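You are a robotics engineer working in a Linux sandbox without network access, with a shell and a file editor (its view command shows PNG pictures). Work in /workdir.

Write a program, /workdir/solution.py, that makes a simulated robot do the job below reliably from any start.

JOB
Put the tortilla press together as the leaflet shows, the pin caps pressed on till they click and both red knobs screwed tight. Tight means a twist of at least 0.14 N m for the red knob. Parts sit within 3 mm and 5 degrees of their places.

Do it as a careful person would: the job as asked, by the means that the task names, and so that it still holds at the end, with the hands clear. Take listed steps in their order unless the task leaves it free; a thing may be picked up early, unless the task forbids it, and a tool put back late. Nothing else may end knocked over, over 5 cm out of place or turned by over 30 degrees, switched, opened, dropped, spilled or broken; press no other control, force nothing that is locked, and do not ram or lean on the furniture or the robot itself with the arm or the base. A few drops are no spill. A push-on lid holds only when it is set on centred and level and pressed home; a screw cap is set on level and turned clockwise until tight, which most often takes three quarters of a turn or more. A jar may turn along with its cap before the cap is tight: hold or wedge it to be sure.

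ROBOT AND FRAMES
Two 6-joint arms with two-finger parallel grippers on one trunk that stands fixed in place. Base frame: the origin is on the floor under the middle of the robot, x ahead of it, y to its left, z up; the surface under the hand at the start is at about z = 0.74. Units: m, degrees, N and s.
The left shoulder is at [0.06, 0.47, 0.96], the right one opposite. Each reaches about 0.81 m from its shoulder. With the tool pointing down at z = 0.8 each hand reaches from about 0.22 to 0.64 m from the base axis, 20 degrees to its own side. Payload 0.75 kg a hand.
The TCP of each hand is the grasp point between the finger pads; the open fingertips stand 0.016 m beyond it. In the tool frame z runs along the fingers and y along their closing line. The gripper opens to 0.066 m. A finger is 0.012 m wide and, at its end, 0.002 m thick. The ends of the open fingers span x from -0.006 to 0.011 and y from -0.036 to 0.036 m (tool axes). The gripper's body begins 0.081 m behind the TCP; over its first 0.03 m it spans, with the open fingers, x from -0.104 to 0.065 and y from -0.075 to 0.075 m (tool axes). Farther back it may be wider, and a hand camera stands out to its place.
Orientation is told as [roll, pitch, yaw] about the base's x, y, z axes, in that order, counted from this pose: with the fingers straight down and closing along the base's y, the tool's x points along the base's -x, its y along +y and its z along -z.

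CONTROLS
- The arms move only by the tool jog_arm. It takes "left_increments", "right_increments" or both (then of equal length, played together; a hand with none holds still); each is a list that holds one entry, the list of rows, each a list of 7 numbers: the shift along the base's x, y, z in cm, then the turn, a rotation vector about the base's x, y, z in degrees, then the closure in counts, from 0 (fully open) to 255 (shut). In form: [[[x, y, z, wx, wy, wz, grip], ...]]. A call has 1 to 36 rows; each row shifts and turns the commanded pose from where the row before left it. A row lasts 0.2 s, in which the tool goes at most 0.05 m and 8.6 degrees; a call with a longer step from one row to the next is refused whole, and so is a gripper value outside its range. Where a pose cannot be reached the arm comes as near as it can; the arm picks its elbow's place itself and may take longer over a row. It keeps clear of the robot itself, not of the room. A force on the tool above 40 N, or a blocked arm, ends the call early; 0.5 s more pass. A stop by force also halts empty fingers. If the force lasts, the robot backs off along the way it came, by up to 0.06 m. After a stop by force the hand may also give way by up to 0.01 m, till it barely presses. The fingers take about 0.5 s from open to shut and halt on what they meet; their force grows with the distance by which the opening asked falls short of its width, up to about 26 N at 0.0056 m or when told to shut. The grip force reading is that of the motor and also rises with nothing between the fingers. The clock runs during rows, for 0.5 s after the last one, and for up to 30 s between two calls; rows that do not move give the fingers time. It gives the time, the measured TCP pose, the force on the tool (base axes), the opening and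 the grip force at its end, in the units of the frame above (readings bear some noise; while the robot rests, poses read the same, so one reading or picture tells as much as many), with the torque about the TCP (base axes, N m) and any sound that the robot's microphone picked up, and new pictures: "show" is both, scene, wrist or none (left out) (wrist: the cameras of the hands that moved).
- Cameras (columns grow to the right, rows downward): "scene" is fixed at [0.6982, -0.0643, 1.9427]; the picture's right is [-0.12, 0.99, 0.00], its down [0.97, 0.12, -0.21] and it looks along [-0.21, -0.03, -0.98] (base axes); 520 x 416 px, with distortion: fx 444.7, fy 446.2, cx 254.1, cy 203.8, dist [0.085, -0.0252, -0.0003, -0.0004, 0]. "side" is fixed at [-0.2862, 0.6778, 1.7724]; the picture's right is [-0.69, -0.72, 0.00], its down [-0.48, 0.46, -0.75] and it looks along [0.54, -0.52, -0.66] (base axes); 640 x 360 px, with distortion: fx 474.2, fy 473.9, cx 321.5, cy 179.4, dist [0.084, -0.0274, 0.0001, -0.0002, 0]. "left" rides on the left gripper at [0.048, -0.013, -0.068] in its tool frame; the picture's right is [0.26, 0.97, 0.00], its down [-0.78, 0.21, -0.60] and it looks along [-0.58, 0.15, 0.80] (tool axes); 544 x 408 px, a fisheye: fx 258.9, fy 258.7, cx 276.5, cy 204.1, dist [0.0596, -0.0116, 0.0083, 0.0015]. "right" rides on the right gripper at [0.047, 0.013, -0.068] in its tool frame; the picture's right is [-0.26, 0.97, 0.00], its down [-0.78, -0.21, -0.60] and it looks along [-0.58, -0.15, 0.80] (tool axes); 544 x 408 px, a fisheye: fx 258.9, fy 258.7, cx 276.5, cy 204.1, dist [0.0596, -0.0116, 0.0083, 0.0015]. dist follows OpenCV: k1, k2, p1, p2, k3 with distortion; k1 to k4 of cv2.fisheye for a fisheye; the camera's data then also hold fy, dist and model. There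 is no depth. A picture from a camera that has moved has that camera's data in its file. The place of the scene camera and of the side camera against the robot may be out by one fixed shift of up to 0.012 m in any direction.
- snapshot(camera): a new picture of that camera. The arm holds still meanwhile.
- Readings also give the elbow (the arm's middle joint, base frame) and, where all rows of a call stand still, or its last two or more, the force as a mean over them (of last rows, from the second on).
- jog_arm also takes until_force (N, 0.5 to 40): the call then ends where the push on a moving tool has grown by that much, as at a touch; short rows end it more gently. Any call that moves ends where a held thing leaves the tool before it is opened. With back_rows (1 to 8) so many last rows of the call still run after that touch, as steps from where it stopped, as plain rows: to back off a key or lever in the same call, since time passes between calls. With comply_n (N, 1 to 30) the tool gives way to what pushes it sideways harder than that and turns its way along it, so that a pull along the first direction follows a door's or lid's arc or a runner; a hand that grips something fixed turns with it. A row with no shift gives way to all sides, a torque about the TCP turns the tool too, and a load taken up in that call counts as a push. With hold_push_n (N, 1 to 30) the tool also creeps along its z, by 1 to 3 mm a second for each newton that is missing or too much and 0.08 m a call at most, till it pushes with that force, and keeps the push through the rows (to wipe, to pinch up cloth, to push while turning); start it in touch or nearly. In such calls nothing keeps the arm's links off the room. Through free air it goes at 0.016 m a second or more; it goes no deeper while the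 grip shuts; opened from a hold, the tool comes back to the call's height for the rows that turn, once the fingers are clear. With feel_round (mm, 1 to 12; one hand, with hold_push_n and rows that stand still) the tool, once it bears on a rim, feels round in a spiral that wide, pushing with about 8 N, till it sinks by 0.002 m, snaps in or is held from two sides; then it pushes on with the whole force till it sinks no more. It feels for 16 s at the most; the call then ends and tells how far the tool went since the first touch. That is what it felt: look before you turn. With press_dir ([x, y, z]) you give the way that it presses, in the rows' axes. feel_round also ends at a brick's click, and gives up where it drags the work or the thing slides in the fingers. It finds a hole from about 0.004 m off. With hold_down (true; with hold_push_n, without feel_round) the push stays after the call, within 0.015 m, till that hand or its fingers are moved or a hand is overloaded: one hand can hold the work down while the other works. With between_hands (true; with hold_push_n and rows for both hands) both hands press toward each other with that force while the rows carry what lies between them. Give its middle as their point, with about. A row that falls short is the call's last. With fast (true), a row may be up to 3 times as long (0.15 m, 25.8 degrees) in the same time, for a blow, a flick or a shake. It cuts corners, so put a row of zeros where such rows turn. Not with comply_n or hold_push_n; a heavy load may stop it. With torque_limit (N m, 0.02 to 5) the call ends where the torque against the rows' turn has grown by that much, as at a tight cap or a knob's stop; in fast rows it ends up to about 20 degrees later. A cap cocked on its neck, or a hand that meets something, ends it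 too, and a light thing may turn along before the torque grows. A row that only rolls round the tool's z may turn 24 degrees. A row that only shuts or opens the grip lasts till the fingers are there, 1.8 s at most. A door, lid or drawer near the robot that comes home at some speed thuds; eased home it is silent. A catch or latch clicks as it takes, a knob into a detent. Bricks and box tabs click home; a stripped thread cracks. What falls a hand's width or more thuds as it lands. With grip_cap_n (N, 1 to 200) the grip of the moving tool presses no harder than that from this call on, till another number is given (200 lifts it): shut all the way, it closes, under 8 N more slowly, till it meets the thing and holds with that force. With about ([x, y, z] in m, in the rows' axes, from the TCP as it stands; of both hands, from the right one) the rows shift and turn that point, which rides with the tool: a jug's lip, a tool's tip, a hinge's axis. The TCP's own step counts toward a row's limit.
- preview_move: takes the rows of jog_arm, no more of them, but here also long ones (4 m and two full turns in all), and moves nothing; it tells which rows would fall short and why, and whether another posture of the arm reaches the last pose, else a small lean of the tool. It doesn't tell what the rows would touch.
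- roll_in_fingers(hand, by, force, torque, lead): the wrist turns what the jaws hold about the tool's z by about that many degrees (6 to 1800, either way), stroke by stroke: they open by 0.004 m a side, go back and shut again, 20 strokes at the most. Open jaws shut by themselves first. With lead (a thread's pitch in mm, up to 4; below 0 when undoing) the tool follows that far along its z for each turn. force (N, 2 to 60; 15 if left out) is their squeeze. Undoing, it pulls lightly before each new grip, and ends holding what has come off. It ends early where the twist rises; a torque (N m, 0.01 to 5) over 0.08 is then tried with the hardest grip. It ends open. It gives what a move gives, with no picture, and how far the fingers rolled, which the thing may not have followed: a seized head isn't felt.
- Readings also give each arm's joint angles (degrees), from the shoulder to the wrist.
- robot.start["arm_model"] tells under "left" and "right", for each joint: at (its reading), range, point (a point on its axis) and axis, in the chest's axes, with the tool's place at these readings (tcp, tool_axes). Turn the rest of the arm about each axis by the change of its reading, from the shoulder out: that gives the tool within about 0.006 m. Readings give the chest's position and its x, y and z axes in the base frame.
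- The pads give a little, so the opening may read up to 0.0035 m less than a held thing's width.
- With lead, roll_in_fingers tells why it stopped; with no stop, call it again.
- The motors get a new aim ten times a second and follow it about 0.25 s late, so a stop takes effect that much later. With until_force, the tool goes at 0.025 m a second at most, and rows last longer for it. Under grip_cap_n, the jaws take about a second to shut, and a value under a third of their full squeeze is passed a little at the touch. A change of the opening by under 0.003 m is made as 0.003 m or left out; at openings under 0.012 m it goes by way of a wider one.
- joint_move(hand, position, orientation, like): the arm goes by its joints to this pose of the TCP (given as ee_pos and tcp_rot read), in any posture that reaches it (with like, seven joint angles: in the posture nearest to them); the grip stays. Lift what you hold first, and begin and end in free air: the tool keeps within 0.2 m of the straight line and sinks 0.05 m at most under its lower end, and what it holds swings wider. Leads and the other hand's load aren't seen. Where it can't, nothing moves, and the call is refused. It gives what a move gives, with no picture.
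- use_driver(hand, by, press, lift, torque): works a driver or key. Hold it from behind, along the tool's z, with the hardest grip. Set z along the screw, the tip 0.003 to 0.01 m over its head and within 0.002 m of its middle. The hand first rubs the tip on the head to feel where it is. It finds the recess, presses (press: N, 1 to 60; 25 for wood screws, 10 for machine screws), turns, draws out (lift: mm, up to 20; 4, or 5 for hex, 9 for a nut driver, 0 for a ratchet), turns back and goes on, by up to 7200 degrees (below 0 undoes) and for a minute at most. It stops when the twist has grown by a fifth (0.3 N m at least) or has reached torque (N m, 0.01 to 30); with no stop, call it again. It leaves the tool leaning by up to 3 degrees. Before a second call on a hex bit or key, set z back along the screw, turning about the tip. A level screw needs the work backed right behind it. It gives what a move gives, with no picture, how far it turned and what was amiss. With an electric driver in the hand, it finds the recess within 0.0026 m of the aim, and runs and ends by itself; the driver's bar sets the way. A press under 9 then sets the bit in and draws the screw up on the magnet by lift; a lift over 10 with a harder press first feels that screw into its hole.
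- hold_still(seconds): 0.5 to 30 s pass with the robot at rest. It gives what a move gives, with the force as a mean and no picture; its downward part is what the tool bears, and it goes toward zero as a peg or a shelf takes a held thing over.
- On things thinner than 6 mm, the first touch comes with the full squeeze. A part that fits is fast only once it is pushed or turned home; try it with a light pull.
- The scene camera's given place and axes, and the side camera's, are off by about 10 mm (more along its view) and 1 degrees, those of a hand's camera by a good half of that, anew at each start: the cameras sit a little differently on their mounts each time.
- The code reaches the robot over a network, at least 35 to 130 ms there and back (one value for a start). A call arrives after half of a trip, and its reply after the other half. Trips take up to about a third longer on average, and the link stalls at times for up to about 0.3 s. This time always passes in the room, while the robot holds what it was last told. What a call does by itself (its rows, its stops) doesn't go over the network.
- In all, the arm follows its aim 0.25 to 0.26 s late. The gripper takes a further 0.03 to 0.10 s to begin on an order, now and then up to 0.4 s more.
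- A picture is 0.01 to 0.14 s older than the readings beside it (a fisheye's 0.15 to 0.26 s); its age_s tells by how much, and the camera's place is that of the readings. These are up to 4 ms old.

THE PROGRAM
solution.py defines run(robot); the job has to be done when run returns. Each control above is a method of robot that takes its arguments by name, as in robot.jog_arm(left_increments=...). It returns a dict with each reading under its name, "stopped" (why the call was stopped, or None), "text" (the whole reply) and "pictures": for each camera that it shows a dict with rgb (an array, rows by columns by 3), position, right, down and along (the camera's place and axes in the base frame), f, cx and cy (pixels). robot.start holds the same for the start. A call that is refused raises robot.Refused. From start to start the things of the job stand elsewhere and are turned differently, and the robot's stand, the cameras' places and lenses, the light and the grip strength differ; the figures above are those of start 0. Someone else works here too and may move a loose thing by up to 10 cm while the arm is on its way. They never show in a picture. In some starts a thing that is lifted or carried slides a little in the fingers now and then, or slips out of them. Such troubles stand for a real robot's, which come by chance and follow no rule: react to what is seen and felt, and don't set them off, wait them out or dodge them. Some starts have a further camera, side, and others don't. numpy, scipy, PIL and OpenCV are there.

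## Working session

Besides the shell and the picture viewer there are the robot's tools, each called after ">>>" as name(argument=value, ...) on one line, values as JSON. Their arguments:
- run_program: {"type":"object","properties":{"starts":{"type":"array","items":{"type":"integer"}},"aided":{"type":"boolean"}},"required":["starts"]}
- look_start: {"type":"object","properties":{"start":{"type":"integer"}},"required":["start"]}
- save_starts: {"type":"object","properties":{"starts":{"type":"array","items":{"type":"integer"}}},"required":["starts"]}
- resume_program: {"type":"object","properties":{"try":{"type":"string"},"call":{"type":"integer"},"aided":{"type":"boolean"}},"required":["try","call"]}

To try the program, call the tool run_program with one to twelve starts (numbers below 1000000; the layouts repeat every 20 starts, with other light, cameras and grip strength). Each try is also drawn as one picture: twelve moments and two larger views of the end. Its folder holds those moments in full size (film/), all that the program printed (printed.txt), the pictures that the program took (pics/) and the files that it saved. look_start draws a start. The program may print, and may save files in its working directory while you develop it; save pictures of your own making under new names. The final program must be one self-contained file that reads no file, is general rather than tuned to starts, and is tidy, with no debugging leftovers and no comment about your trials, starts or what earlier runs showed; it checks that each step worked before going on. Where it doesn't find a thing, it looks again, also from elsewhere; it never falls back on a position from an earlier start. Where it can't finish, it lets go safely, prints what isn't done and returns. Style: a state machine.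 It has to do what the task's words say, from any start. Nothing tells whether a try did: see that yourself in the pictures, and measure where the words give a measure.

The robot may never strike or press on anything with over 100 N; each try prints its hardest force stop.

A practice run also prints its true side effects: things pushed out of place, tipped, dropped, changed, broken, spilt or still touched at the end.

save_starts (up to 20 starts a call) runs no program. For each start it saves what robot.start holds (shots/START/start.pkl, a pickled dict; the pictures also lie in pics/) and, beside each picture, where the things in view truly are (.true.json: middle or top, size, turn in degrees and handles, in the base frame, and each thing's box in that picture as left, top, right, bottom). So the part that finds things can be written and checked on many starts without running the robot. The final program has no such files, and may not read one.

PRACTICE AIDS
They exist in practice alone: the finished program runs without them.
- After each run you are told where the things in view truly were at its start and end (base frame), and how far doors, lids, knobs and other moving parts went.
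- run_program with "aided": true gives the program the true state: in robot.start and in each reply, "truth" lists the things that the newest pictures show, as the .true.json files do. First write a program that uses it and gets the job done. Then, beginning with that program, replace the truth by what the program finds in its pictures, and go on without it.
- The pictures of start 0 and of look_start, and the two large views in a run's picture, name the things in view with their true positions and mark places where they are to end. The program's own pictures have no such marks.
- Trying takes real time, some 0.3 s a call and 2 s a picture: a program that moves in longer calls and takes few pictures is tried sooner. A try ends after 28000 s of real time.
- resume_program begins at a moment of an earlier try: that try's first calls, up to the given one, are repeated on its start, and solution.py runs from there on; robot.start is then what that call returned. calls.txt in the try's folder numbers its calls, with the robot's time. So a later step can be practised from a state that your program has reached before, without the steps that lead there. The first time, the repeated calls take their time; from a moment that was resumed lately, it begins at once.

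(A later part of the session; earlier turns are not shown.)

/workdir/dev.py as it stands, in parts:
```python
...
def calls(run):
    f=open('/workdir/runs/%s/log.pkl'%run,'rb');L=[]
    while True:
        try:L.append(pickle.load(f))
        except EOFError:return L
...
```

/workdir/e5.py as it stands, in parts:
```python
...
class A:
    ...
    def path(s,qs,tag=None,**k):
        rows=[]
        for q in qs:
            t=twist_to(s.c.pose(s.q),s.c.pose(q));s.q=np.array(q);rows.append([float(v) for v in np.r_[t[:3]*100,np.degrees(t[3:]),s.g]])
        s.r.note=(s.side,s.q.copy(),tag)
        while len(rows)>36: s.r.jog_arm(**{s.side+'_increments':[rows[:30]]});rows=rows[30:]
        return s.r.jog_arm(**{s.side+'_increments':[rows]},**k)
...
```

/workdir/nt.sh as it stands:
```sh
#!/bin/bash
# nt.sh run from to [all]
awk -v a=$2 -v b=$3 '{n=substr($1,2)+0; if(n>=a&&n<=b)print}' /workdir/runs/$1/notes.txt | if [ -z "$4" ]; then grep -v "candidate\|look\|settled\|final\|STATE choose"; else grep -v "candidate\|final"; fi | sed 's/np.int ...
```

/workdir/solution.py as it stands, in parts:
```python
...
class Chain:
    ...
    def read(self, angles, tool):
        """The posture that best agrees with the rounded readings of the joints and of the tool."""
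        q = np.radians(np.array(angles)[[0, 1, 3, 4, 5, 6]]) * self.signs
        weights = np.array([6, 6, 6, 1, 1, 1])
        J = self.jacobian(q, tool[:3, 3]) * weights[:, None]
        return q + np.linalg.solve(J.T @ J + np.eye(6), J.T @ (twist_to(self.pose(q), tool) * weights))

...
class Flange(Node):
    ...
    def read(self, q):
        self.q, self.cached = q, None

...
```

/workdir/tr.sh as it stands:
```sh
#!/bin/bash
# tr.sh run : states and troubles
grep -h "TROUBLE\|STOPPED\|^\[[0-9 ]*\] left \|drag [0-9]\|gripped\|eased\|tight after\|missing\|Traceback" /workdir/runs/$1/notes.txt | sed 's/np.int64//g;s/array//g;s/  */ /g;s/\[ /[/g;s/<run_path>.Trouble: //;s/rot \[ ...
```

```bash
cd /workdir && W=200 ./nt.sh 023_start2 14 70 all | head -90; cat ov.py | head -40; cat dev.py | head -70
```

```text
[15 28] calibrate scene [62]
[15 28] calibrate left [201, 195, 194, 181, 190, 190]
[15 28] calibrate right [471, 481, 481, 488, 466, 474]
[15 28] == STATE take_stock
[18 44] look scene 
[18 44] == STATE place_base
[18 44] base at [0.505 -0.123] -96.10051947156552
[18 44] drag options base 12 12 200
[18 44] drag 14.9 base right [0.118 0. 0.026] [0.385 0. ] ['knob', 'knob']
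[18 44] carry knob cost 8.2 direct 2000.0 ((0), (5)) [([0.573, 0.504])]
[18 44] carry knob cost 15.4 direct 2000.0 ((1), (9)) [([0.357, 0.15 ])]
[18 44] == STATE take
[20 52] look left base:0.99/150/2.0 plate:0.97/79/1.1 short:0.85/36/1.3 short:0.95/19/1.4 knob:0.89/44/3.1 cap:1.00/19/0.8 !knob:0.00/70/0.3
[20 52] TROUBLE <run_path>.Trouble: the knob isn't where it was ['run', 'take', 'pick_up', 'grab', 'reach_for', 'sight']
[20 52] == STATE recover
[20 52] == STATE take_stock
[22 58] look scene !knob:0.00/10/0.0
[22 58] == STATE search
[22 58] missing ['knob']
[35 83] == STATE take_stock
[38 88] look scene 
[38 88] == STATE place_base
[38 88] base at [0.505 -0.124] -96.11418570499771
[38 88] drag options base 12 12 208
[38 88] drag 14.1 base right [0.118 0. 0.026] [0.375 0. ] ['knob', 'knob']
[38 88] carry knob cost 2001.5 direct 2001.5 ((0), (0)) []
[38 88] carry knob cost 19.7 direct 2000.7 ((1), (1)) [([0.356, 0.188])]
[38 88] == STATE take
[40 95] look right base:0.97/127/2.7 plate:0.87/85/0.8 short:0.85/51/0.9 knob:0.75/71/2.0 cap:0.71/31/1.4 cap:1.00/25/0.5
[42 97] look right base:0.94/101/2.3 plate:0.76/75/1.0 short:0.85/42/0.6 cap:0.94/34/1.3 cap:0.72/19/0.7 !knob:0.52/93/1.3
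[43 98] look right base:0.96/101/1.3 plate:0.77/73/0.3 short:0.90/42/0.6 cap:0.95/34/1.1 cap:0.82/19/0.6 !knob:0.51/92/1.3
[43 98] TROUBLE <run_path>.Trouble: the knob isn't where it was ['run', 'take', 'pick_up', 'grab', 'reach_for', 'sight']
[43 98] == STATE recover
[45 102] == STATE take_stock
[47 106] look scene 
[47 106] == STATE place_base
[47 106] base at [0.506 -0.124] -96.07303931859113
[47 106] drag options base 12 12 205
[47 106] drag 14.9 base right [0.118 0. 0.026] [0.385 -0. ] ['knob', 'knob']
[47 106] carry knob cost 2001.4 direct 2001.4 ((0), (0)) []
[47 106] carry knob cost 16.1 direct 2000.5 ((1), (9)) [([0.351, 0.151])]
[47 106] == STATE take
[49 115] look right base:0.92/127/1.6 knob:0.96/67/1.8 cap:1.00/31/1.4 !knob:0.50/45/0.5
[51 117] look right base:0.99/78/1.8 !knob:0.45/11/1.8 knob:0.69/84/0.7 cap:0.93/14/0.9
[51 117] settled right 0 1.9
[54 121] settled right 1 1.1
[55 122] gripped knob 32.2 force 32.9
[59 141] look right rest:0.83/58/1.2 pin:0.89/33/2.2 knob:0.89/98/2.8 lever:0.57/115/0.8 !tall:0.36/82/2.4
[59 141] align knob 0 23.5 [-0.985 0.611 -21.241 3.195 1.505 -0.729] []
[60 142] settled right 0 1.6
[61 143] shifted rest right 0.53 1.1 -> 0.93 1.1 [-1.116 -4.867 0.771 -0.073 0.004 0.055]
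[61 143] look right pin:0.94/16/0.6 knob:0.94/96/1.0 !lever:0.55/92/1.1 rest:0.93/40/1.1 tall:0.76/82/1.4
[61 143] align knob 1 1.9 [1.539 -0.081 0.145 0.642 0.489 0.183] []
[66 150] look right lever:0.74/105/0.7 rest:0.89/48/1.0 tall:0.76/120/1.2 pin:0.88/40/0.6 knob:0.95/69/1.0
[66 150] == STATE take_stock
[68 157] look scene 
[68 157] == STATE place_base
[68 157] base at [0.506 -0.124] -96.05955647714167
[68 157] drag options base 12 12 196
[68 157] drag 10.5 base right [0.118 0. 0.026] [0.385 -0. ] ['knob']
[68 157] carry knob cost 2001.6 direct 2001.6 ((0), (0)) []
[68 157] TROUBLE <run_path>.Trouble: no hand can get the knob ['run', 'place_base', 'start_drag', 'start_moving']
[68 157] == STATE recover
[68 157] == STATE take_stock
[69 157] look scene 
[69 157] == STATE place_base
[69 157] base at [0.506 -0.124] -96.06233500480963
[69 157] drag options base 12 12 203
[69 157] drag 11.4 base right [0.118 0. 0.026] [0.385 -0. ] ['knob']
[69 157] carry knob cost 2000.7 direct 2000.7 ((0), (0)) []
[69 157] TROUBLE <run_path>.Trouble: no hand can get the knob ['run', 'place_base', 'start_drag', 'start_moving']
[69 157] == STATE recover
[69 157] == STATE take_stock
[70 157] look scene 
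[70 157] == STATE place_base
[70 157] base at [0.506 -0.124] -96.06532654730394
[70 157] drag options base 12 12 203
[70 157] drag 12.2 base right [0.118 0. 0.026] [0.385 -0.015] ['knob']
[70 157] carry knob cost 2002.0 direct 2002.0 ((0), (0)) []
[70 157] TROUBLE <run_path>.Trouble: no hand can get the knob ['run', 'place_base', 'start_drag', 'start_moving']
[70 157] == STATE recover
[70 157] == STATE take_stock
"""ov.py run cols scale n[l|r|s] ... : refit and draw"""
exec(open('/workdir/dev.py').read())
ims=[];VERB[0]=1
for f in ovfiles(sys.argv[1],sys.argv[4:]):
    W,pic=loadov(f);fits=W.observe(pic,sorted(W.parts[1:],key=lambda p:p.parent in W.hands.values()))
    im=dev_draw(pic,fits,float(sys.argv[3]));cv2.putText(im,os.path.basename(f)[:-4],(5,15),0,0.5,(0,255,255),1);ims.append(im)
tile(ims,int(sys.argv[2]))
"""dev helpers: loads src modules into one namespace"""
import glob,pickle,json,time,sys,os
for f in sorted(glob.glob('/workdir/src/[a-z]_*.py')): exec(compile(open(f).read(),f,'exec'))
exec(compile(open('/workdir/src/dev_log.py').read(),'dev_log.py','exec'))
from kin import readlog,dec
VERB=[0]
def note(*a):
    if VERB[0]:print(*a)
np.set_printoptions(precision=2,suppress=True,linewidth=200)
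LAY=json.load(open('/workdir/layouts.json'))
NAMES={'press base':'base','short upright':'short','tall upright':'tall','pressing plate':'plate','press lever':'lever','hinge pin':'pin','red knob':'knob','pin cap':'cap','pin rest':'rest','leaflet':'leaflet'}
def truepose(t):
    k=NAMES[t['name']];x,y,z=t['centre'];a=t['yaw']
    if k=='plate':return flat(x,y,a)@frame((-0.02,0,0))
    if k=='pin':return flat(x,y,a+90,z)@frame((-0.0435,0,0))
    if k=='cap':return flat(x,y,a+90,z)
    if k in('rest','leaflet'):return flat(x,y,a+90)
    return flat(x,y,a)
def truth(s):return [(NAMES[t['name']],truepose(t)) for t in LAY[str(s%20)]]
def canvas(pic,sc=2,g=0.7):return cv2.resize((255*(pic.raw[:,:,::-1]/255.)**g).astype(np.uint8),None,fx=sc,fy=sc,interpolation=cv2.INTER_CUBIC)
def drawfits(pic,fits,sc=2,im=None):
    im=canvas(pic,sc) if im is None else im
    for p,e in fits.items():
        uv=pic.project(apply(e.pose,e.points))
        for u,g,s in zip(uv,e.good,e.strong):
            c=((0,255,0) if s else (255,255,0)) if g>0.3 else ((0,0,255) if s else (255,0,255))
            cv2.circle(im,(int((u[0]+.5)*sc),int((u[1]+.5)*sc)),1 if sc>1.5 else 0,c,-1)
        c=uv.mean(0);cv2.putText(im,'%s %.2f s%.1f'%(p.kind,e.quality,e.surprise),(int(c[0]*sc)-30,int(uv[:,1].min()*sc)-4),0,0.4,(255,255,255) if getattr(e,'taken',1) else (0,0,255),1)
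    return im
def tile(ims,cols,f='/workdir/v/a.png'):
    h=max(i.shape[0] for i in ims);w=max(i.shape[1] for i in ims);R=np.zeros((h*((len(ims)+cols-1)//cols),w*cols,3),np.uint8)
    for k,i in enumerate(ims):R[k//cols*h:k//cols*h+i.shape[0],k%cols*w:k%cols*w+i.shape[1]]=i
    cv2.imwrite(f,R)
def replay(d):
    L=readlog(d);s=dict(L[0][2]);s['pictures']={c:dec(p) for c,p in s['pictures'].items()};W=World(s);pics=[]
    for n,k,r,note,t in L:
        if 'left_ee_pos' in r:W.set_state(W.read_state(r))
        for c,p in r['pictures'].items():pics.append(W.picture(c,dec(p)))
    return W,pics,L
def loadov(f):
    z,cam,meta=pickle.load(open(f,'rb'));W=dev_loads(zlib.decompress(z));meta=dict(meta,rgb=cv2.imdecode(meta['rgb'],1));return W,W.picture(cam,meta)
def ovfiles(run,ns):
    F=sorted(glob.glob('/workdir/runs/%s/ov/*.pkl'%run));o=[]
    for n in ns:
        n=str(n);c=n.lstrip('0123456789');k=int(n[:len(n)-len(c)])
        o+=[f for f in F if int(os.path.basename(f)[:4])==k and os.path.basename(f)[5:].startswith(c)]
    return o
def calls(run):
    f=open('/workdir/runs/%s/log.pkl'%run,'rb');L=[]
    while True:
        try:L.append(pickle.load(f))
        except EOFError:return L
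class Replay:
    """a robot that gives back the logged replies"""
    class Refused(Exception):pass
    def __init__(s,run):
        s.d='/workdir/runs/%s/pics/'%run;s.L=calls(run);s.k=0;F=sorted(f[:-4] for f in os.listdir(s.d) if f.endswith('.png'))
        s.q={c:[f for f in F if f.endswith('_'+c)] for c in('scene','side','left','right')}
        s.start=dict(s.L[0][2],pictures={c:s.pic(c) for c in s.q if s.q[c] and s.q[c][0].startswith('000')})
    def pic(s,c):
        f=s.d+s.q[c].pop(0);return dict(json.load(open(f+'.json')),rgb=cv2.imread(f+'.png')[:,:,::-1].copy())
    def __getattr__(s,name):
        def f(**k):
            s.k+=1;n,kk,e,x,i=s.L[s.k];assert n==name,(n,name,s.k)
            cams=[kk['camera']] if n=='snapshot' else [c for c in SIDES if c+'_increments' in kk] if kk.get('show') else []
            return dict(e,pictures={c:s.pic(c) for c in cams})
        return f
def errs(W,s):
    o=[];TT=truth(s)
    for p in W.parts[1:]:
```

```bash
cd /workdir && export OMP_NUM_THREADS=1 && python3 ov.py 023_start2 2 1.2 20l 42r 38s 59r && ls runs/023_start2 runs/023_start2/film | head -40
```

```text
runs/023_start2:
calls.txt
ck
film
film.png
log.pkl
notes.txt
ov
pics
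printed.txt
solution.py

runs/023_start2/film:
00_0s.png
01_17s.png
02_44s.png
03_58s.png
04_72s.png
05_89s.png
06_106s.png
07_120s.png
08_147s.png
09_157s.png
10_159s.png
11_160s.png
```

View /workdir/v/a.png

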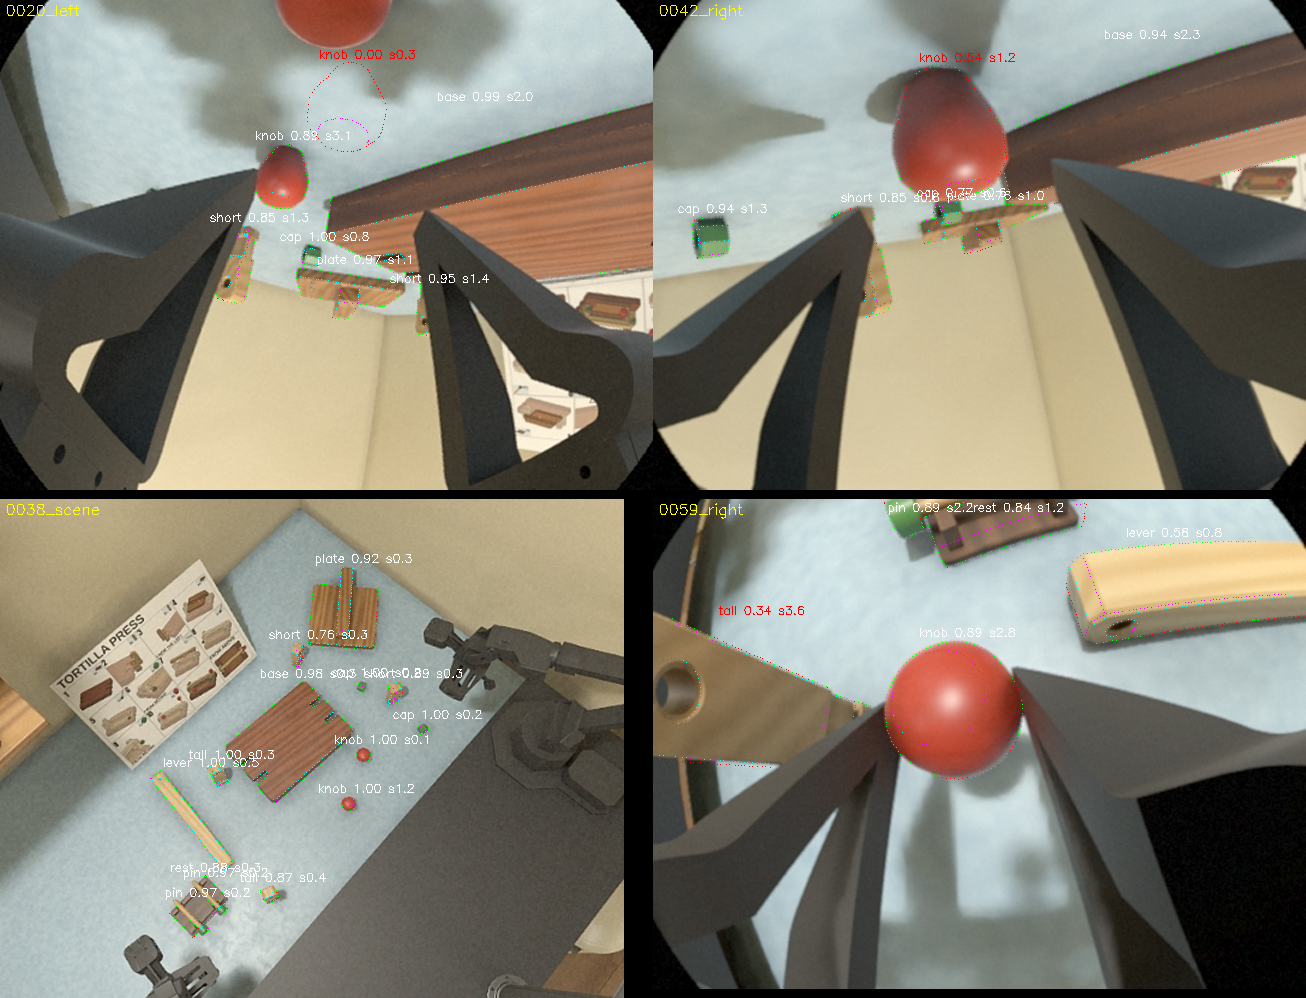

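```bash
cd /workdir && python3 - <<'E'
import os,glob,re
for s in range(10):
    d='runs/023_start%d'%s
    F=sorted(glob.glob(d+'/ck/*.pkl'))
    t0=os.path.getmtime(d+'/solution.py')
    n=len(glob.glob(d+'/pics/*.png'))
    last=open(d+'/calls.txt').read().strip().split('\n')[-1][:60]
    print(s,len(F),'pics',n,'real',round(os.path.getmtime(F[-1])-os.path.getmtime(F[0])),last)
E
head -5 runs/023_start5/calls.txt; nproc; free -g | head -2; grep "STATE" runs/023_start5/notes.txt | awk '{printf "%s%s %s; ",$1,$2,$5}' | sed 's/\[//g;s/\]/:/g' | head -c 3000
```

```text
0 76 pics 359 real 2736 737 1248.4 s snapshot
1 75 pics 375 real 2889 771 1230.3 s snapshot
2 18 pics 50 real 377 74 160.4 s snapshot
3 99 pics 448 real 5108 1333 2219.2 s snapshot
4 54 pics 276 real 2006 539 881.1 s snapshot
5 74 pics 409 real 4477 1165 1940.1 s jog_arm
6 39 pics 108 real 1153 345 567.4 s snapshot
7 35 pics 140 real 1000 292 431.1 s snapshot
8 37 pics 140 real 1063 338 491.6 s snapshot
9 72 pics 260 real 2347 647 1009.7 s jog_arm
1 2.9 s joint_move
2 4.6 s joint_move
3 4.6 s snapshot
4 7.7 s jog_arm
5 8.4 s jog_arm
2
               total        used        free      shared  buff/cache   available
Mem:               3           0           3           0           0           3
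00: survey; 1528: take_stock; 1844: place_base; 1844: drag; 3165: take_stock; 3370: place_base; 3370: plan; 3370: take; 4186: fit; 71114: take_stock; 73119: plan; 73119: take; 82137: fit; 111164: take_stock; 113169: plan; 113169: take; 123186: fit; 150212: take_stock; 152218: plan; 152218: take; 171250: take_stock; 173256: plan; 173256: take; 181279: fit; 217313: take_stock; 219318: inspect; 223330: take_stock; 226340: plan; 226340: take; 235360: fit; 261393: take_stock; 264404: plan; 264404: take; 272420: fit; 316471: take_stock; 319482: plan; 319482: take; 329501: fit; 367549: take_stock; 370558: inspect; 374569: take_stock; 377578: plan; 377578: drag; 390601: take_stock; 392605: plan; 392605: take; 404626: fit; 429660: take_stock; 433676: plan; 433676: take; 446716: fit; 489768: take_stock; 492780: plan; 492780: take; 501796: fit; 550854: take_stock; 553864: plan; 553864: take; 570900: take_stock; 572906: plan; 572906: take; 583930: fit; 603953: recover; 614976: take_stock; 616979: plan; 616979: take; 626997: fit; 8161278: take_stock; 8191288: plan; 8191288: take; 8351317: recover; 8461334: take_stock; 8481340: plan; 8481340: take; 8571363: fit; 10211613: take_stock; 10241624: check; 10361666: take_stock; 10371666: regrip; 10461679: fit; 10621703: take_stock; 10651714: regrip; 10731728: fit; 10881753: take_stock; 10911764: check; 11031806: take_stock; 11041806: regrip; 11121818: fit; 11261842: take_stock; 11291853: regrip; 11351864: fit; 11501886: take_stock; 11531895: check; 
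```

```bash
cd /workdir && cat t21.py; cat dry.py; cat lay.py | head -30
```

```text
exec(open('/workdir/dry.py').read().split("if __name__")[0])
def dev_trouble():
    tb=sys.exc_info()[2];print('TROUBLE',sys.exc_info()[1]);
    global FR;FR=[]
    while tb:FR.append(tb.tb_frame);tb=tb.tb_next
    if KEY in str(sys.exc_info()[1]):raise KeyboardInterrupt
def go(n,key):
    global J,KEY;KEY=key
    R=Mock(n%20);J=Dry(R);J.n=n%20;J.trace=[];J.world.rng=J.planner.rng=np.random.default_rng(n//20)
    try:J.run()
    except KeyboardInterrupt:pass
def who(arm,q,op,load=None,**k):
    W=J.world;o={p.kind+str(i):round(Obstacles(W,arm.side,other_arm=False,only=p).of_arm(q,op,load,False).min()*1000,1) for i,p in enumerate(W.parts) if p.known and p is not arm.held}
    o['all']=round(Obstacles(W,arm.side).of_arm(q,op,load).min()*1000,1);return {k:float(v) for k,v in o.items() if v<30}
if __name__=='__main__':
    go(5,'no clear');a=J.arms['left'];print(a.pose(),np.degrees(a.posture()),a.width(),a.opening,who(a,a.posture()[None],0.066),who(a,a.posture()[None],a.width()));print(J.arms['right'].pose()[:3,3],who(a,a.solve(a.home)[None],.066))
    go(15,'no room');L=FR[-1].f_locals;print(L['q']*57.3,L['clear']*1,who(L['arm'],L['postures'][::6],0.043))
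    go(0,'no way');VERB[0]=1;L=FR[-1].f_locals;b=J.base
    print(Obstacles(J.world,'left',[b],other_arm=False).of_points(apply(b.pose(),b.shape.P)[None],table=False),[(p.kind,round(J.planner.gap(p,b.pose()[None],b.shape),3)) for p in J.world.parts if p is not b])
"""dry.py starts... : state machine against a kinematic mock with perfect sight"""
exec(open('/workdir/dev.py').read())
def dev_checkpoint(job,state):
    job.trace.append(state[:5] if state!='take_stock' else '')
    if VERB[0]:print('==',state,'%.0f'%job.rig.robot.t)
def dev_trouble():
    print('   TROUBLE',J.seat and J.seat.name,traceback.format_exc().strip().split("\n")[-1], [f.name for f in traceback.extract_tb(sys.exc_info()[2])])
class Mock:
    class Refused(Exception):pass
    def __init__(s,n):
        s.start=pickle.load(open('/workdir/shots/%d/start.pkl'%n,'rb'));s.t=0;s.r=dict(s.start);s.aim={};s.q={};s.w={k:0.066 for k in SIDES};s.rolled=0;s.pics=0;s.hold={k:0.02 for k in SIDES}
    def out(s,**k):
        for side,q in s.q.items():
            c=J.world.chains[side];T=c.pose(q);a=np.degrees(q*c.signs)
            s.r[side+'_joint angles']=[a[0],a[1],0,*a[2:]];s.r[side+'_ee_pos']=T[:3,3];s.r[side+'_tcp_rot']=Rotation.from_matrix(T[:3,:3]@TOOL_DOWN).as_euler('xyz',degrees=True)
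            s.r[side+'_opening']=s.w[side];s.r[side+'_wrist_torque']=[0,0,0.05+min(0.4,max(0,s.rolled-2160)*0.04)]
        return dict(s.r,time=s.t,stopped=None,**k)
    def joint_move(s,hand,position,orientation):
        T=frame(position,Rotation.from_euler('xyz',orientation,degrees=True).as_matrix()@TOOL_DOWN);s.aim[hand]=T;c=J.world.chains[hand];q=c.solve(T);s.q[hand]=q+c.droop(q)[0];s.t+=3;return s.out()
    def jog_arm(s,**k):
        heard=None
        for side in SIDES:
            c=J.world.chains[side];arm=J.arms[side]
            for r in k.get(side+'_increments',[[]])[0]:
                assert norm(r[:3])<5 and norm(r[3:6])<8.6,r
                s.aim[side]=nudged(s.aim[side],np.r_[np.array(r[:3])/100,np.radians(r[3:6])]);q=c.solve(s.aim[side]);sag,band=c.droop(q)
                old=s.q[side];q=q-arm.strain+sag;s.q[side]=np.clip(old,q-band,q+band)
                s.w[side]=max(0.066*(1-r[6]/255),s.hold[side] if r[6]==255 else 0)
                if r[6]==255 and J.seat and J.seat.kind=='knob' and J.seat.part and not arm.held:s.rolled+=math.degrees(s.q[side][5]-old[5])
                if np.abs(arm.strain).max()>0.03 and len(k)>1 and 'right_increments' in k and 'left_increments' in k:heard='snap'
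        s.t+=0.7+0.2*max(len(v[0]) for a,v in k.items() if a.endswith('ments'));return s.out(heard=heard)
class Dry(Job):
    def survey(s):
        W=s.world;s.rig.unfold()
        if s.base.known:return 'take_stock'
        for k,T in truth(s.n):
            if k=='leaflet':continue
            p=next(p for p in W.of_kind(k) if not p.known);W.put(p,None,T,sigmas(1,1))
        W.put(W.parts[0],None,flat(max(0.77,apply(s.base.pose(),s.base.shape.P)[:,0].max()+0.13),-0.07,0),sigmas(1,1));s.rig.robot.t+=40
        return 'take_stock'
    def look(s,*c):
        s.rig.robot.t+=1.2;s.rig.robot.pics+=len(c);return {p for p in s.world.parts if p.known}
    def reach_for(s,arm,part,grasp,*a,**k):
        s.rig.robot.hold[arm.side]=grasp.width-0.002;s.rig.robot.rolled=0;return super().reach_for(arm,part,grasp,*a,**k)
    def take(s):
        s.trace.append('(%s %s%s)'%(s.move.part.kind,s.move.side[0],'' if s.move.mounts else '*'));return super().take()
    def drag(s):
        s.trace.append('(DRAG %s %s)'%(s.move.part.kind,s.move.side[0]));return super().drag()
if __name__=='__main__':
  args=sys.argv[1:]
  if 'v' in args:VERB[0]=1;args.remove('v')
  for n in map(int,args):
    t=time.time();R=Mock(n%20);J=Dry(R);J.n=n%20;J.trace=[];J.world.rng=J.planner.rng=np.random.default_rng(n//20)
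    try:J.run()
    except Exception:traceback.print_exc()
    print(n,'sim %.0f pics %d cpu %.0f'%(R.t,R.pics,time.time()-t),' '.join(x for x in J.trace if x[:1]=='(' or x in('regri','searc','recov','check','surve')),flush=True)
exec(open('/workdir/dev.py').read())
ims=[]
for s in map(int,sys.argv[1:]):
    im=np.full((330,500,3),255,np.uint8)
    px=lambda p:(int(250-p[1]*380),int(380-p[0]*400))
    for k,T in truth(s):
        if k=='leaflet':T=T
        for pc in SHAPES[k].pieces:
            cv2.polylines(im,[cv2.convexHull(np.array([px(p) for p in apply(T,pc)]))],True,{'lever':(0,0,255),'base':(0,100,0),'plate':(200,0,0)}.get(k,(0,0,0)))
    cv2.rectangle(im,px((0.25,0.09)),px((0.51,-0.09)),(200,200,200));cv2.putText(im,str(s),(5,20),0,0.6,(0,0,0))
    for y in(0.47,-0.47):cv2.circle(im,px((0.06,y)),int(0.6*390),(220,220,220))
    ims.append(im)
    T=dict(truth(s))['lever'];print(s,T[:2,3],round(heading(T[:3,0])),end=' | ')
tile(ims,3)
```

```bash
cd /workdir && for s in 4 6 7 8; do echo "=== $s"; W=120 ./tr.sh 023_start$s | awk '{k=$3" "$4" "$5" "$6" "$7; if(k!=p)print; p=k}' | head -50; done
```

```text
=== 4
[18 44] drag 14.8 base right [0.118 0. 0.026] [0.375 0. ] ['knob', 'knob']
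[24 56] gripped knob 32.2 
[36 76] drag 12.0 base right [0.118 0. 0.026] [0.385 -0. ] ['knob']
[43 88] gripped knob 32.2 
[56 116] drag 9.9 base right [0.118 0. 0.026] [0.385 -0.015] []
[63 128] gripped base 38.9 
[77 157] gripped short 28.7 
[112 199] left short at [0.7 0.1 0.3] 
[120 213] gripped short 19.4 
[150 249] left short at [0.4 0.1 0.2] 
[161 271] gripped tall 18.8 
[193 304] left tall at [-0.4 0.1 0.2] 
[201 326] gripped tall 29.0 
[250 388] left tall at [-7.5 -0.2 0.2] 
[258 405] gripped tall 28.7 
[272 420] left tall at [0.6 0.1 0.4] 
[289 457] gripped plate 29.9 
[323 508] left plate at [-1.2 -2.1 0.3] 
[324 509] left plate at [-1.4 -1.8 0.6] 
[336 537] gripped plate 29.6 
[355 560] left plate at [0.4 1.8 0.5] 
[356 561] left plate at [0.1 1.9 1. ] 
[365 584] gripped pin 20.6 
[413 648] left pin at [-0.2 -1.4 0.1] 
[422 669] gripped cap 21.2 
[430 688] gripped pin 20.3 
[454 716] eased at [-0.6 -1.7 0.7]  at [0.1 -0. 0.5]  [367.26 2.406]
[458 722] left cap at [-0.4 -1.8 0.2] 
[462 728] left pin at [-0.4 -0.8 0.1] 
[472 757] drag 21.5 lever left [-0.11 0. 0.017] [0.612 0.369] []
[478 769] gripped lever 29.9 
[493 799] gripped lever 29.3 
[495 802] TROUBLE stopped in row 1 (left hand): the held thing left the tool ['run', 'take', 'bring', 'travel', 'follow'
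[499 809] missing ['lever']
[515 840] TROUBLE no hand can get the lever ['run', 'plan', 'start_moving']
=== 6
[18 44] drag 11.5 base right [0.118 0. 0.026] [0.375 -0.015] []
[24 58] gripped base 38.9 
[42 89] gripped short 28.8 
[76 132] left short at [0.4 0.2 0. ] 
[86 149] gripped short 19.7 
[116 185] left short at [31.1 -0.9 0.6] 
[128 207] gripped short 28.8 
[142 223] left short at [0.2 -0.2 0.3] 
[151 241] gripped tall 28.8 
[200 289] left tall at [-0.2 0.3 0.3] 
[215 315] gripped tall 34.1 
[218 320] TROUBLE the tall wasn't gripped squarely ['run', 'take', 'pick_up', 'grab', 'reach_for']
[233 348] gripped tall 33.8 
[235 352] TROUBLE the tall wasn't gripped squarely ['run', 'take', 'pick_up', 'grab', 'reach_for']
[247 376] gripped tall 33.8 
[249 381] TROUBLE the tall wasn't gripped squarely ['run', 'take', 'pick_up', 'grab', 'reach_for']
[260 402] gripped tall 33.8 
[263 408] TROUBLE the tall wasn't gripped squarely ['run', 'take', 'pick_up', 'grab', 'reach_for']
[276 437] gripped tall 33.8 
[279 442] TROUBLE the tall wasn't gripped squarely ['run', 'take', 'pick_up', 'grab', 'reach_for']
[293 468] gripped tall 33.8 
[296 473] TROUBLE the tall wasn't gripped squarely ['run', 'take', 'pick_up', 'grab', 'reach_for']
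[307 492] gripped tall 33.8 
[309 495] TROUBLE the tall wasn't gripped squarely ['run', 'take', 'pick_up', 'grab', 'reach_for']
[320 517] gripped tall 33.8 
[322 521] TROUBLE the tall wasn't gripped squarely ['run', 'take', 'pick_up', 'grab', 'reach_for']
[337 549] gripped tall 33.8 
[340 554] TROUBLE the tall wasn't gripped squarely ['run', 'take', 'pick_up', 'grab', 'reach_for']
=== 7
[18 43] drag 14.7 base right [0.118 0. 0.026] [0.375 -0.015] ['tall']
[26 57] gripped tall 29.0 
[38 78] drag 10.8 base right [0.118 0. 0.026] [0.385 -0.015] []
[44 89] gripped base 39.1 
[58 118] gripped short 29.0 
[92 157] left short at [0.5 0. 0.2] 
[100 174] gripped short 29.0 
[139 217] left short at [0.3 0.4 0.2] 
[148 234] gripped tall 28.9 
[192 284] left tall at [-30.8 -0.6 0. ] 
[194 289] missing ['tall']
[210 320] missing ['pin']
[235 361] gripped tall 29.0 
[255 382] left tall at [-10.9 0.3 0.4] 
[263 399] gripped tall 28.9 
[281 417] left tall at [-0.5 0.3 0.3] 
[283 422] TROUBLE no hand can get the tall ['run', 'plan', 'start_moving', 'start_moving', 'start_moving']
=== 8
[18 42] drag 17.7 base right [-0.118 0. 0.026] [0.375 0. ] ['tall', 'short']
[26 56] gripped short 28.9 
[39 74] drag 15.1 base right [-0.118 0. 0.026] [0.375 0. ] ['tall']
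[48 87] gripped tall 28.9 
[61 119] drag 11.6 base right [-0.118 0. 0.026] [0.385 0.015] []
[72 134] gripped base 39.0 
[80 155] drag 9.9 base left [-0.118 0. 0.026] [0.385 0.015] []
[89 171] gripped base 39.0 
[105 199] gripped short 28.9 
[138 235] left short at [30.4 0.6 0.1] 
[148 253] gripped short 28.9 
[174 278] left short at [0.6 0.1 0.3] 
[184 294] gripped short 28.9 
[218 334] left short at [0.2 -0.2 0.4] 
[226 353] gripped tall 28.9 
[270 401] left tall at [-32.1 -0.6 0.5] 
[272 407] missing ['tall', 'cap']
[297 454] gripped tall 28.9 
[327 484] left tall at [-0.5 0.3 0.4] 
[329 490] TROUBLE no hand can get the tall ['run', 'plan', 'start_moving']
```

```bash
cd /workdir && W=170 ./nt.sh 023_start7 140 196 | head -70; cat runs/023_start7/printed.txt | tail -5
```

```text
[141 222] == STATE plan
[141 222] carry tall cost 2.6 direct 2.6 ((0), (8)) []
[141 222] carry tall cost 5.4 direct 5.4 ((0), (9)) []
[141 222] carry tall cost 2.6 direct 2.6 ((0), (8)) []
[141 222] carry tall cost 5.4 direct 5.4 ((0), (9)) []
[141 222] == STATE take
[148 234] gripped tall 28.9 force 24.4
[151 244] == STATE fit
[152 245] align tall 0 21.2 [6.381 1.415 -19.422 -0.987 0.997 0.85 ] []
[157 250] align tall 1 2.0 [-0.317 -1.253 -0.969 -0.207 -0.097 -0.252] []
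[158 250] align tall 0 9.5 [-4.357 -1.276 -8.142 -0.214 -0.101 -0.246] []
[164 256] align tall 1 10.7 [-3.117 1.004 -8.712 0.263 1.219 0.251] []
[170 262] align tall 2 5.7 [-0.159 2.154 3.266 0.742 -1.339 -1.145] []
[176 267] shifted tall left 0.10 1.7 -> 0.84 2.1 [-0.558 -0.794 -4.647 -0.003 -1.529 -0.071]
[176 267] align tall 3 2.5 [0.578 0.285 -1.501 -0.643 1.241 -0.077] []
[181 271] feed 0.8 at [-38.7 -1.2 1.5] rot [0. -0. 0.4] lead [-38.8 -1.2 1.5] [373.639 -5.974]
[183 273] feed 0.8 at [-36.6 -2.4 1.8] rot [-0.1 0. 0.4] lead [-36.6 -2.4 1.8] [373.627 -5.963]
[185 275] feed 0.8 at [-35.7 -2.8 1.9] rot [-0.1 0.2 0.6] lead [-35.6 -2.8 1.9] [373.627 -5.959]
[187 277] shifted tall left 0.53 3.8 -> 0.77 0.8 [-0.372 1.75 -0.864 -1.543 -0.694 -0.274]
[187 277] feed 1.3 at [-35.4 -2.7 2. ] rot [-1.1 0. 0.6] lead [-35.4 -2.4 2. ] [373.632 -5.965]
[189 278] feed 1.8 at [-34.6 -2.5 2.3] rot [0.3 0.1 0.2] lead [-34.6 -2.6 2.3] [373.609 -5.952]
[192 284] left tall at [-30.8 -0.6 0. ] rot [0. -0. 1.1] lead [-30.8 -0.6 0. ]
[192 284] == STATE take_stock
[194 289] == STATE search
[194 289] missing ['tall']
Setback: no hand can get the tall.
Setback: no hand can get the tall.
Setback: no hand can get the tall.
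Setback: no hand can get the tall.
Not done: tall upright, plate, plate's pin, plate's cap, lever, lever's pin, lever's cap, plate's knob, lever's knob.
```

```bash
cd /workdir && export OMP_NUM_THREADS=1 && ls runs/023_start7/ov | awk -F_ '$1>135 && $1<200' | tr '\n' ' '; ls runs/023_start8/ov | awk -F_ '$1>215 && $1<275' | tr '\n' ' '
```

```text
0139_right.pkl 0141_scene.pkl 0143_left.pkl 0145_left.pkl 0152_left.pkl 0157_left.pkl 0158_left.pkl 0164_left.pkl 0170_left.pkl 0176_left.pkl 0181_left.pkl 0183_left.pkl 0185_left.pkl 0187_left.pkl 0189_left.pkl 0192_left.pkl 0194_scene.pkl 0218_right.pkl 0220_scene.pkl 0222_left.pkl 0224_left.pkl 0230_left.pkl 0232_left.pkl 0233_left.pkl 0239_left.pkl 0245_left.pkl 0251_left.pkl 0258_left.pkl 0260_left.pkl 0262_left.pkl 0264_left.pkl 0266_left.pkl 0270_left.pkl 0272_scene.pkl 
```

```bash
cd /workdir && export OMP_NUM_THREADS=1 && python3 ov.py 023_start7 3 0.9 141s 145l 152l 158l 164l 170l 176l 189l 194s
```

```text
shifted tall left 0.10 1.7 -> 0.84 2.1 [-0.56 -0.79 -4.65 -0.   -1.53 -0.07]
```

View /workdir/v/a.png

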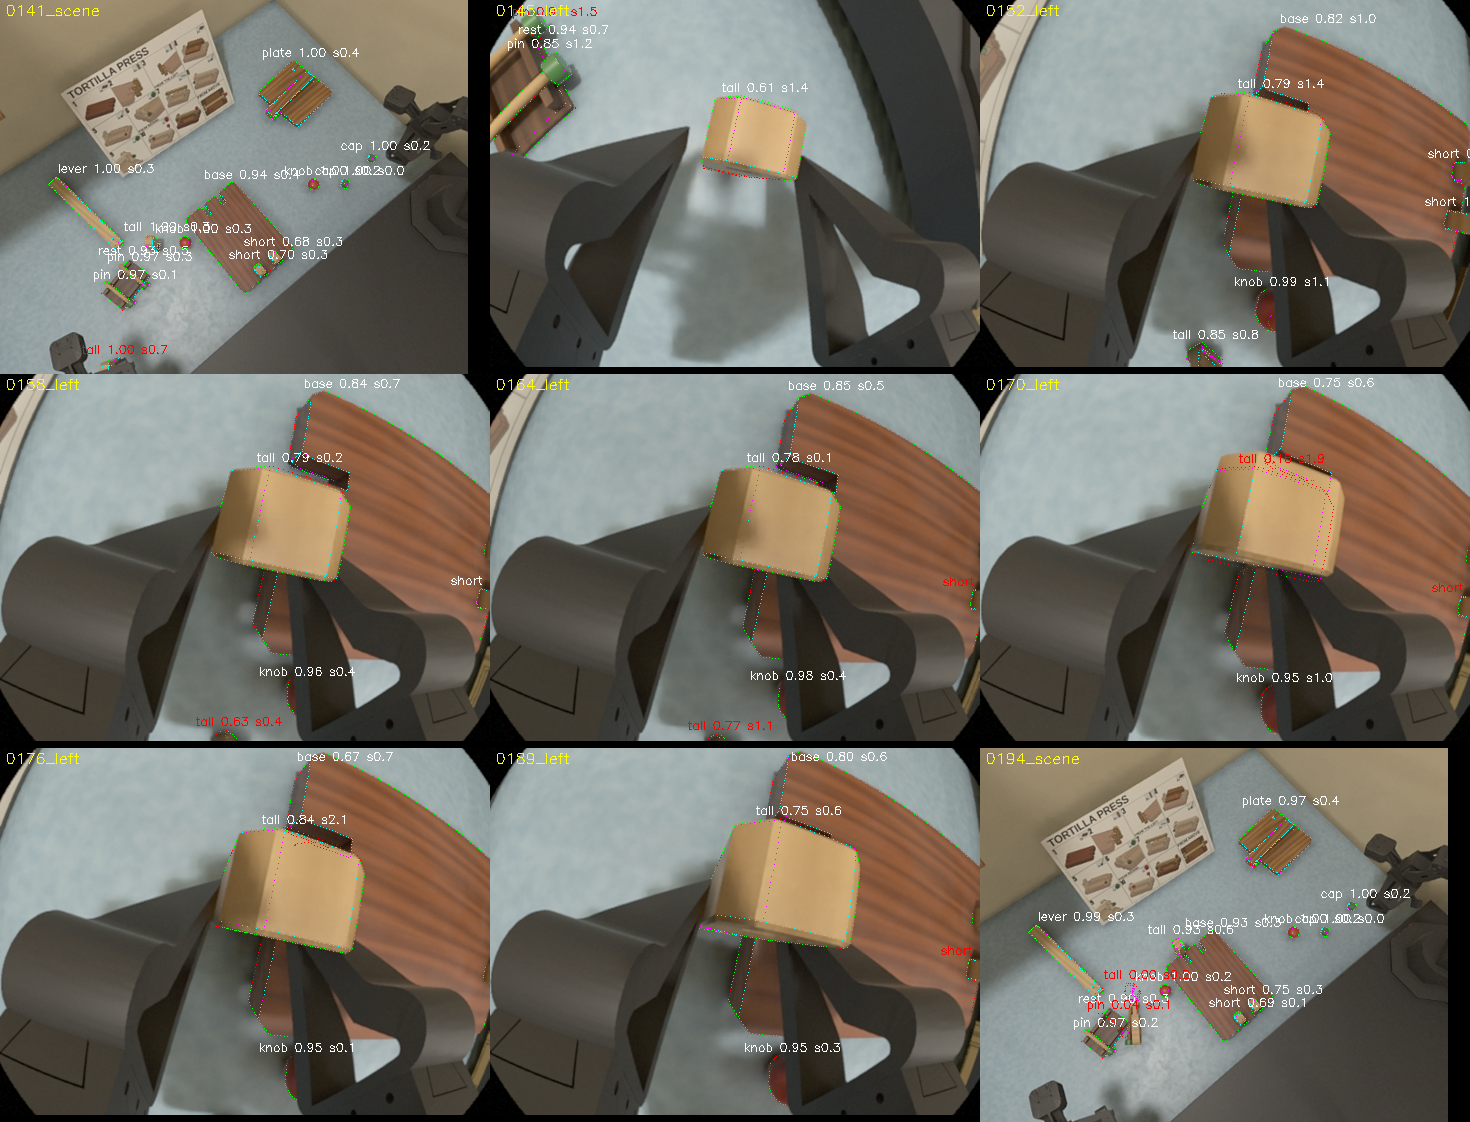

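```bash
cd /workdir && f(){ echo "== $1"; W=150 ./nt.sh 023_start$1 $2 $3 | grep "align\|feed\|left\|shifted\|grip" | sed 's/lead.*//' | tail -${4:-12}; }; f 3 119 146; f 3 192 228 9; f 3 305 334 9; f 6 86 116 9; f 8 105 138 9; f 4 201 250 20
```

```text
== 3
[119 233] gripped short 29.1 force 23.3
[122 242] align short 0 19.0 [-2.118 -0.024 -17.978 0.218 -0.001 1.272] []
[124 244] align short 1 2.3 [-0.438 1.667 0.085 0.228 0.029 0.405] []
[125 245] align short 0 8.4 [3.645 1.736 -6.833 0.282 0.01 0.403] []
[131 250] align short 1 2.1 [0.09 -0.681 -1.732 -0.213 0.093 -0.091] []
[138 256] feed 0.8 at [40.8 -0.9 2.6] rot [-0.1 0.1 0.2] 
[140 258] feed 1.3 at [40.2 -1.8 2.5] rot [-0. 0.1 0.6] 
[142 260] feed 1.8 at [39.9 -2.2 2.5] rot [-0.4 0. 0.5] 
[146 266] shifted short right 0.37 1.8 -> 0.77 2.4 [-9.267 2.396 1.013 0.145 0.327 -0.064]
[146 266] left short at [30.3 -0.2 0.3] rot [0.1 -0.2 0.2] 
== 3
[205 347] align short 1 1.7 [-0.518 -0.278 0.949 -0.415 0.205 -0.166] []
[212 353] feed 0.8 at [37.9 -0.2 1.4] rot [-0.1 -0.2 -0.1] 
[214 355] feed 0.8 at [33.4 -0. -0.5] rot [0. 0.1 0.2] 
[216 357] feed 0.8 at [28.7 -0.3 0.1] rot [0.1 0.1 0.1] 
[218 359] feed 0.8 at [27.9 -0.3 0.3] rot [0.2 -0. 0.1] 
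[220 361] feed 1.3 at [27.4 -0.3 0.6] rot [0.2 -0.1 -0.1] 
[222 363] feed 1.8 at [25. -0.8 1. ] rot [0.2 -0.1 -0.3] 
[224 365] feed 1.8 at [23.7 -0.6 2.3] rot [-0.1 0.1 -0.2] 
[228 371] left short at [25. -0.4 0.3] rot [-0.1 0.1 -0.6] 
== 3
[305 481] gripped tall 29.1 force 23.0
[309 497] align tall 0 18.5 [7.311 -3.826 -15.784 -0.885 0.814 0.224] []
[311 499] align tall 1 3.5 [-0.959 -0.798 0.654 0.035 1.023 0.002] []
[313 501] align tall 0 9.3 [-3.831 0.283 -7.653 -0.06 0.514 0.129] []
[319 506] align tall 1 2.9 [0.865 0.024 -2.509 0.109 0.397 0.158] []
[326 513] feed 0.8 at [-41.9 0.4 3.3] rot [0.3 0.8 -0.4] 
[328 515] feed 1.3 at [-42.2 1.3 2.7] rot [0.5 0.9 0.2] 
[330 517] feed 1.8 at [-41.5 0.8 2.8] rot [0.3 0.8 -0.1] 
[334 522] left tall at [-35.1 -0.1 0.2] rot [0.1 0.2 -0. ] 
== 6
[90 160] align short 0 20.6 [-5.99 0.928 -18.597 0.65 -1.9 -0.88 ] []
[92 163] align short 1 2.3 [0.17 0.888 1.723 0.089 -0.173 -0.335] []
[93 163] align short 0 7.3 [4.235 0.911 -5.247 0.068 -0.283 -0.341] []
[99 168] align short 1 1.7 [-1.432 -0.031 -0.505 -0.279 -0.247 0.318] []
[106 174] feed 0.8 at [40. -1.4 1.3] rot [0.2 -0.1 0.8] 
[108 176] feed 1.3 at [38.3 -0.9 1.4] rot [-0. -0.1 -0.2] 
[110 178] feed 1.3 at [37. -1. 1.2] rot [0.1 -0.1 -0. ] 
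[112 180] feed 1.8 at [35.7 -1.2 1. ] rot [0. -0.1 0.1] 
[116 185] left short at [31.1 -0.9 0.6] rot [0.1 0.2 -0.3] 
== 8
[111 210] align short 0 6.7 [2.538 1.019 -5.363 0.544 -0.138 0.347] []
[117 215] align short 1 1.2 [0.116 -0.06 -0.864 -0.199 0.207 -0.335] []
[124 220] feed 0.8 at [39. -1. 1.5] rot [0. -0. 0.3] 
[126 222] feed 0.8 at [33.5 -1. 1.5] rot [-0.2 -0. -0. ] 
[128 224] feed 0.8 at [31.1 -0.7 1.5] rot [-0.2 0. 0. ] 
[130 226] feed 0.8 at [30.9 -0.7 1.3] rot [-0.2 0. 0. ] 
[132 228] feed 1.3 at [30.5 -0.5 1.2] rot [0.1 -0. 0.2] 
[134 230] feed 1.8 at [30.3 -0.4 1.2] rot [0.1 -0.1 0.3] 
[138 235] left short at [30.4 0.6 0.1] rot [-0.1 -0. -0.2] 
== 4
[201 326] gripped tall 29.0 force 33.5
[206 345] align tall 0 18.9 [4.43 -0.919 -17.075 1.434 0.441 0.593] []
[208 348] align tall 1 1.9 [-0.709 -0.995 1.406 0.105 -0.113 -0.283] []
[209 348] align tall 0 7.6 [-4.632 -1.188 -5.866 0.222 -0.259 -0.258] []
[215 353] align tall 1 2.8 [-1.222 0.998 -0.96 0.406 0.235 -0.108] []
[222 359] feed 0.8 at [-38.1 -0.3 1.3] rot [-0. 0.1 -0.1] 
[224 361] feed 0.8 at [-35. -0.6 1.3] rot [-0.1 0.1 -0.2] 
[226 363] feed 0.8 at [-31.8 -0.5 1.4] rot [0.1 0. -0. ] 
[228 365] feed 0.8 at [-27.8 -0.5 1.7] rot [-0.1 0. -0.1] 
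[230 367] feed 0.8 at [-23.9 -0.7 1.7] rot [-0.1 0.1 -0.1] 
[232 369] feed 0.8 at [-19.2 -0.7 1.6] rot [-0.2 0. -0.2] 
[234 371] feed 0.8 at [-16.1 -0.6 1.8] rot [-0. 0.2 -0.1] 
[236 373] feed 0.8 at [-12.8 -0.6 1.6] rot [-0. 0.1 -0.1] 
[238 375] feed 0.8 at [-9. -0.6 1.6] rot [-0. 0.1 -0.1] 
[240 377] feed 0.8 at [-6.4 -0.6 1.6] rot [0.1 0.2 -0. ] 
[242 379] feed 0.8 at [-6. -0.7 1.7] rot [0.2 0.3 0.2] 
[244 380] feed 1.3 at [-5.7 0.1 1.6] rot [0.4 0.2 0.4] 
[246 382] feed 1.8 at [-5.3 -0.3 1.4] rot [0.2 0.3 0.1] 
[250 388] left tall at [-7.5 -0.2 0.2] rot [0.1 -0.1 0. ] 
```

```bash
cd /workdir && export OMP_NUM_THREADS=1 && W=170 ./nt.sh 023_start6 202 234 all | head -40;  W=170 ./nt.sh 023_start4 482 500 all | head -30; python3 ov.py 023_start6 3 0.9 202s 206 208 210 226 228 2>&1 | tail -1; ls runs/023_start6/ov | awk -F_ '$1>198 && $1<236' | tr '\n' ' '
```

```text
[202 294] look scene 
[202 294] == STATE plan
[202 294] carry tall cost 14.0 direct 14.0 ((1), (20)) []
[202 294] == STATE take
[205 304] look right base:0.93/91/0.9 plate:1.00/29/1.5 lever:0.95/52/0.9 tall:0.96/78/1.5 tall:0.86/44/1.5
[207 307] look right base:0.98/73/0.6 plate:1.00/22/0.5 lever:0.88/40/0.8 tall:0.95/89/1.7 tall:0.74/23/1.4
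[211 310] settled right 3 4.0
[214 314] settled right 1 0.8
[215 315] gripped tall 34.1 force 27.9
[218 320] TROUBLE <run_path>.Trouble: the tall wasn't gripped squarely ['run', 'take', 'pick_up', 'grab', 'reach_for']
[218 320] == STATE recover
[218 320] == STATE take_stock
[221 328] look scene 
[221 328] == STATE plan
[221 328] carry tall cost 14.2 direct 14.2 ((1), (9)) []
[221 328] == STATE take
[224 338] look right base:0.97/80/1.0 plate:1.00/25/1.4 lever:0.74/42/1.1 tall:0.93/97/1.2 tall:0.81/35/1.4
[226 341] look right base:0.93/53/0.6 plate:0.88/16/0.5 lever:0.65/28/0.6 tall:0.88/122/1.5
[229 343] settled right 3 1.6
[232 347] settled right 1 4.1
[233 348] gripped tall 33.8 force 28.0
[483 780] look left lever:0.88/155/2.6 rest:0.93/42/2.3
[483 780] == STATE take_stock
[485 786] look scene 
[485 786] == STATE plan
[485 786] carry lever cost 2.6 direct 2.6 ((0), (13)) []
[485 786] == STATE take
[487 792] look left lever:0.99/200/2.0 rest:0.84/119/2.8 pin:0.79/87/3.4
[489 794] look left lever:0.99/202/1.8 rest:0.92/88/1.5 pin:0.92/14/1.4
[489 794] settled left 0 1.1
[492 798] settled left 1 1.1
[493 799] gripped lever 29.3 force 33.1
[495 802] STOPPED stopped in row 1 (left hand): the held thing left the tool; the commanded pose is now the measured one
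[495 802] TEXT ['stopped in row 1 (left hand): the held thing left the tool; the commanded pose is now the measured one']
[495 802] TROUBLE <run_path>.Trouble: stopped in row 1 (left hand): the held thing left the tool; the commanded pose is now the measured one ['run', 'take', 'bring', 'tra
[495 802] == STATE recover
[495 802] == STATE take_stock
[499 809] look scene 
[499 809] == STATE search
[499 809] missing ['lever']
0200_left.pkl 0202_scene.pkl 0205_right.pkl 0207_right.pkl 0221_scene.pkl 0224_right.pkl 0226_right.pkl 
```

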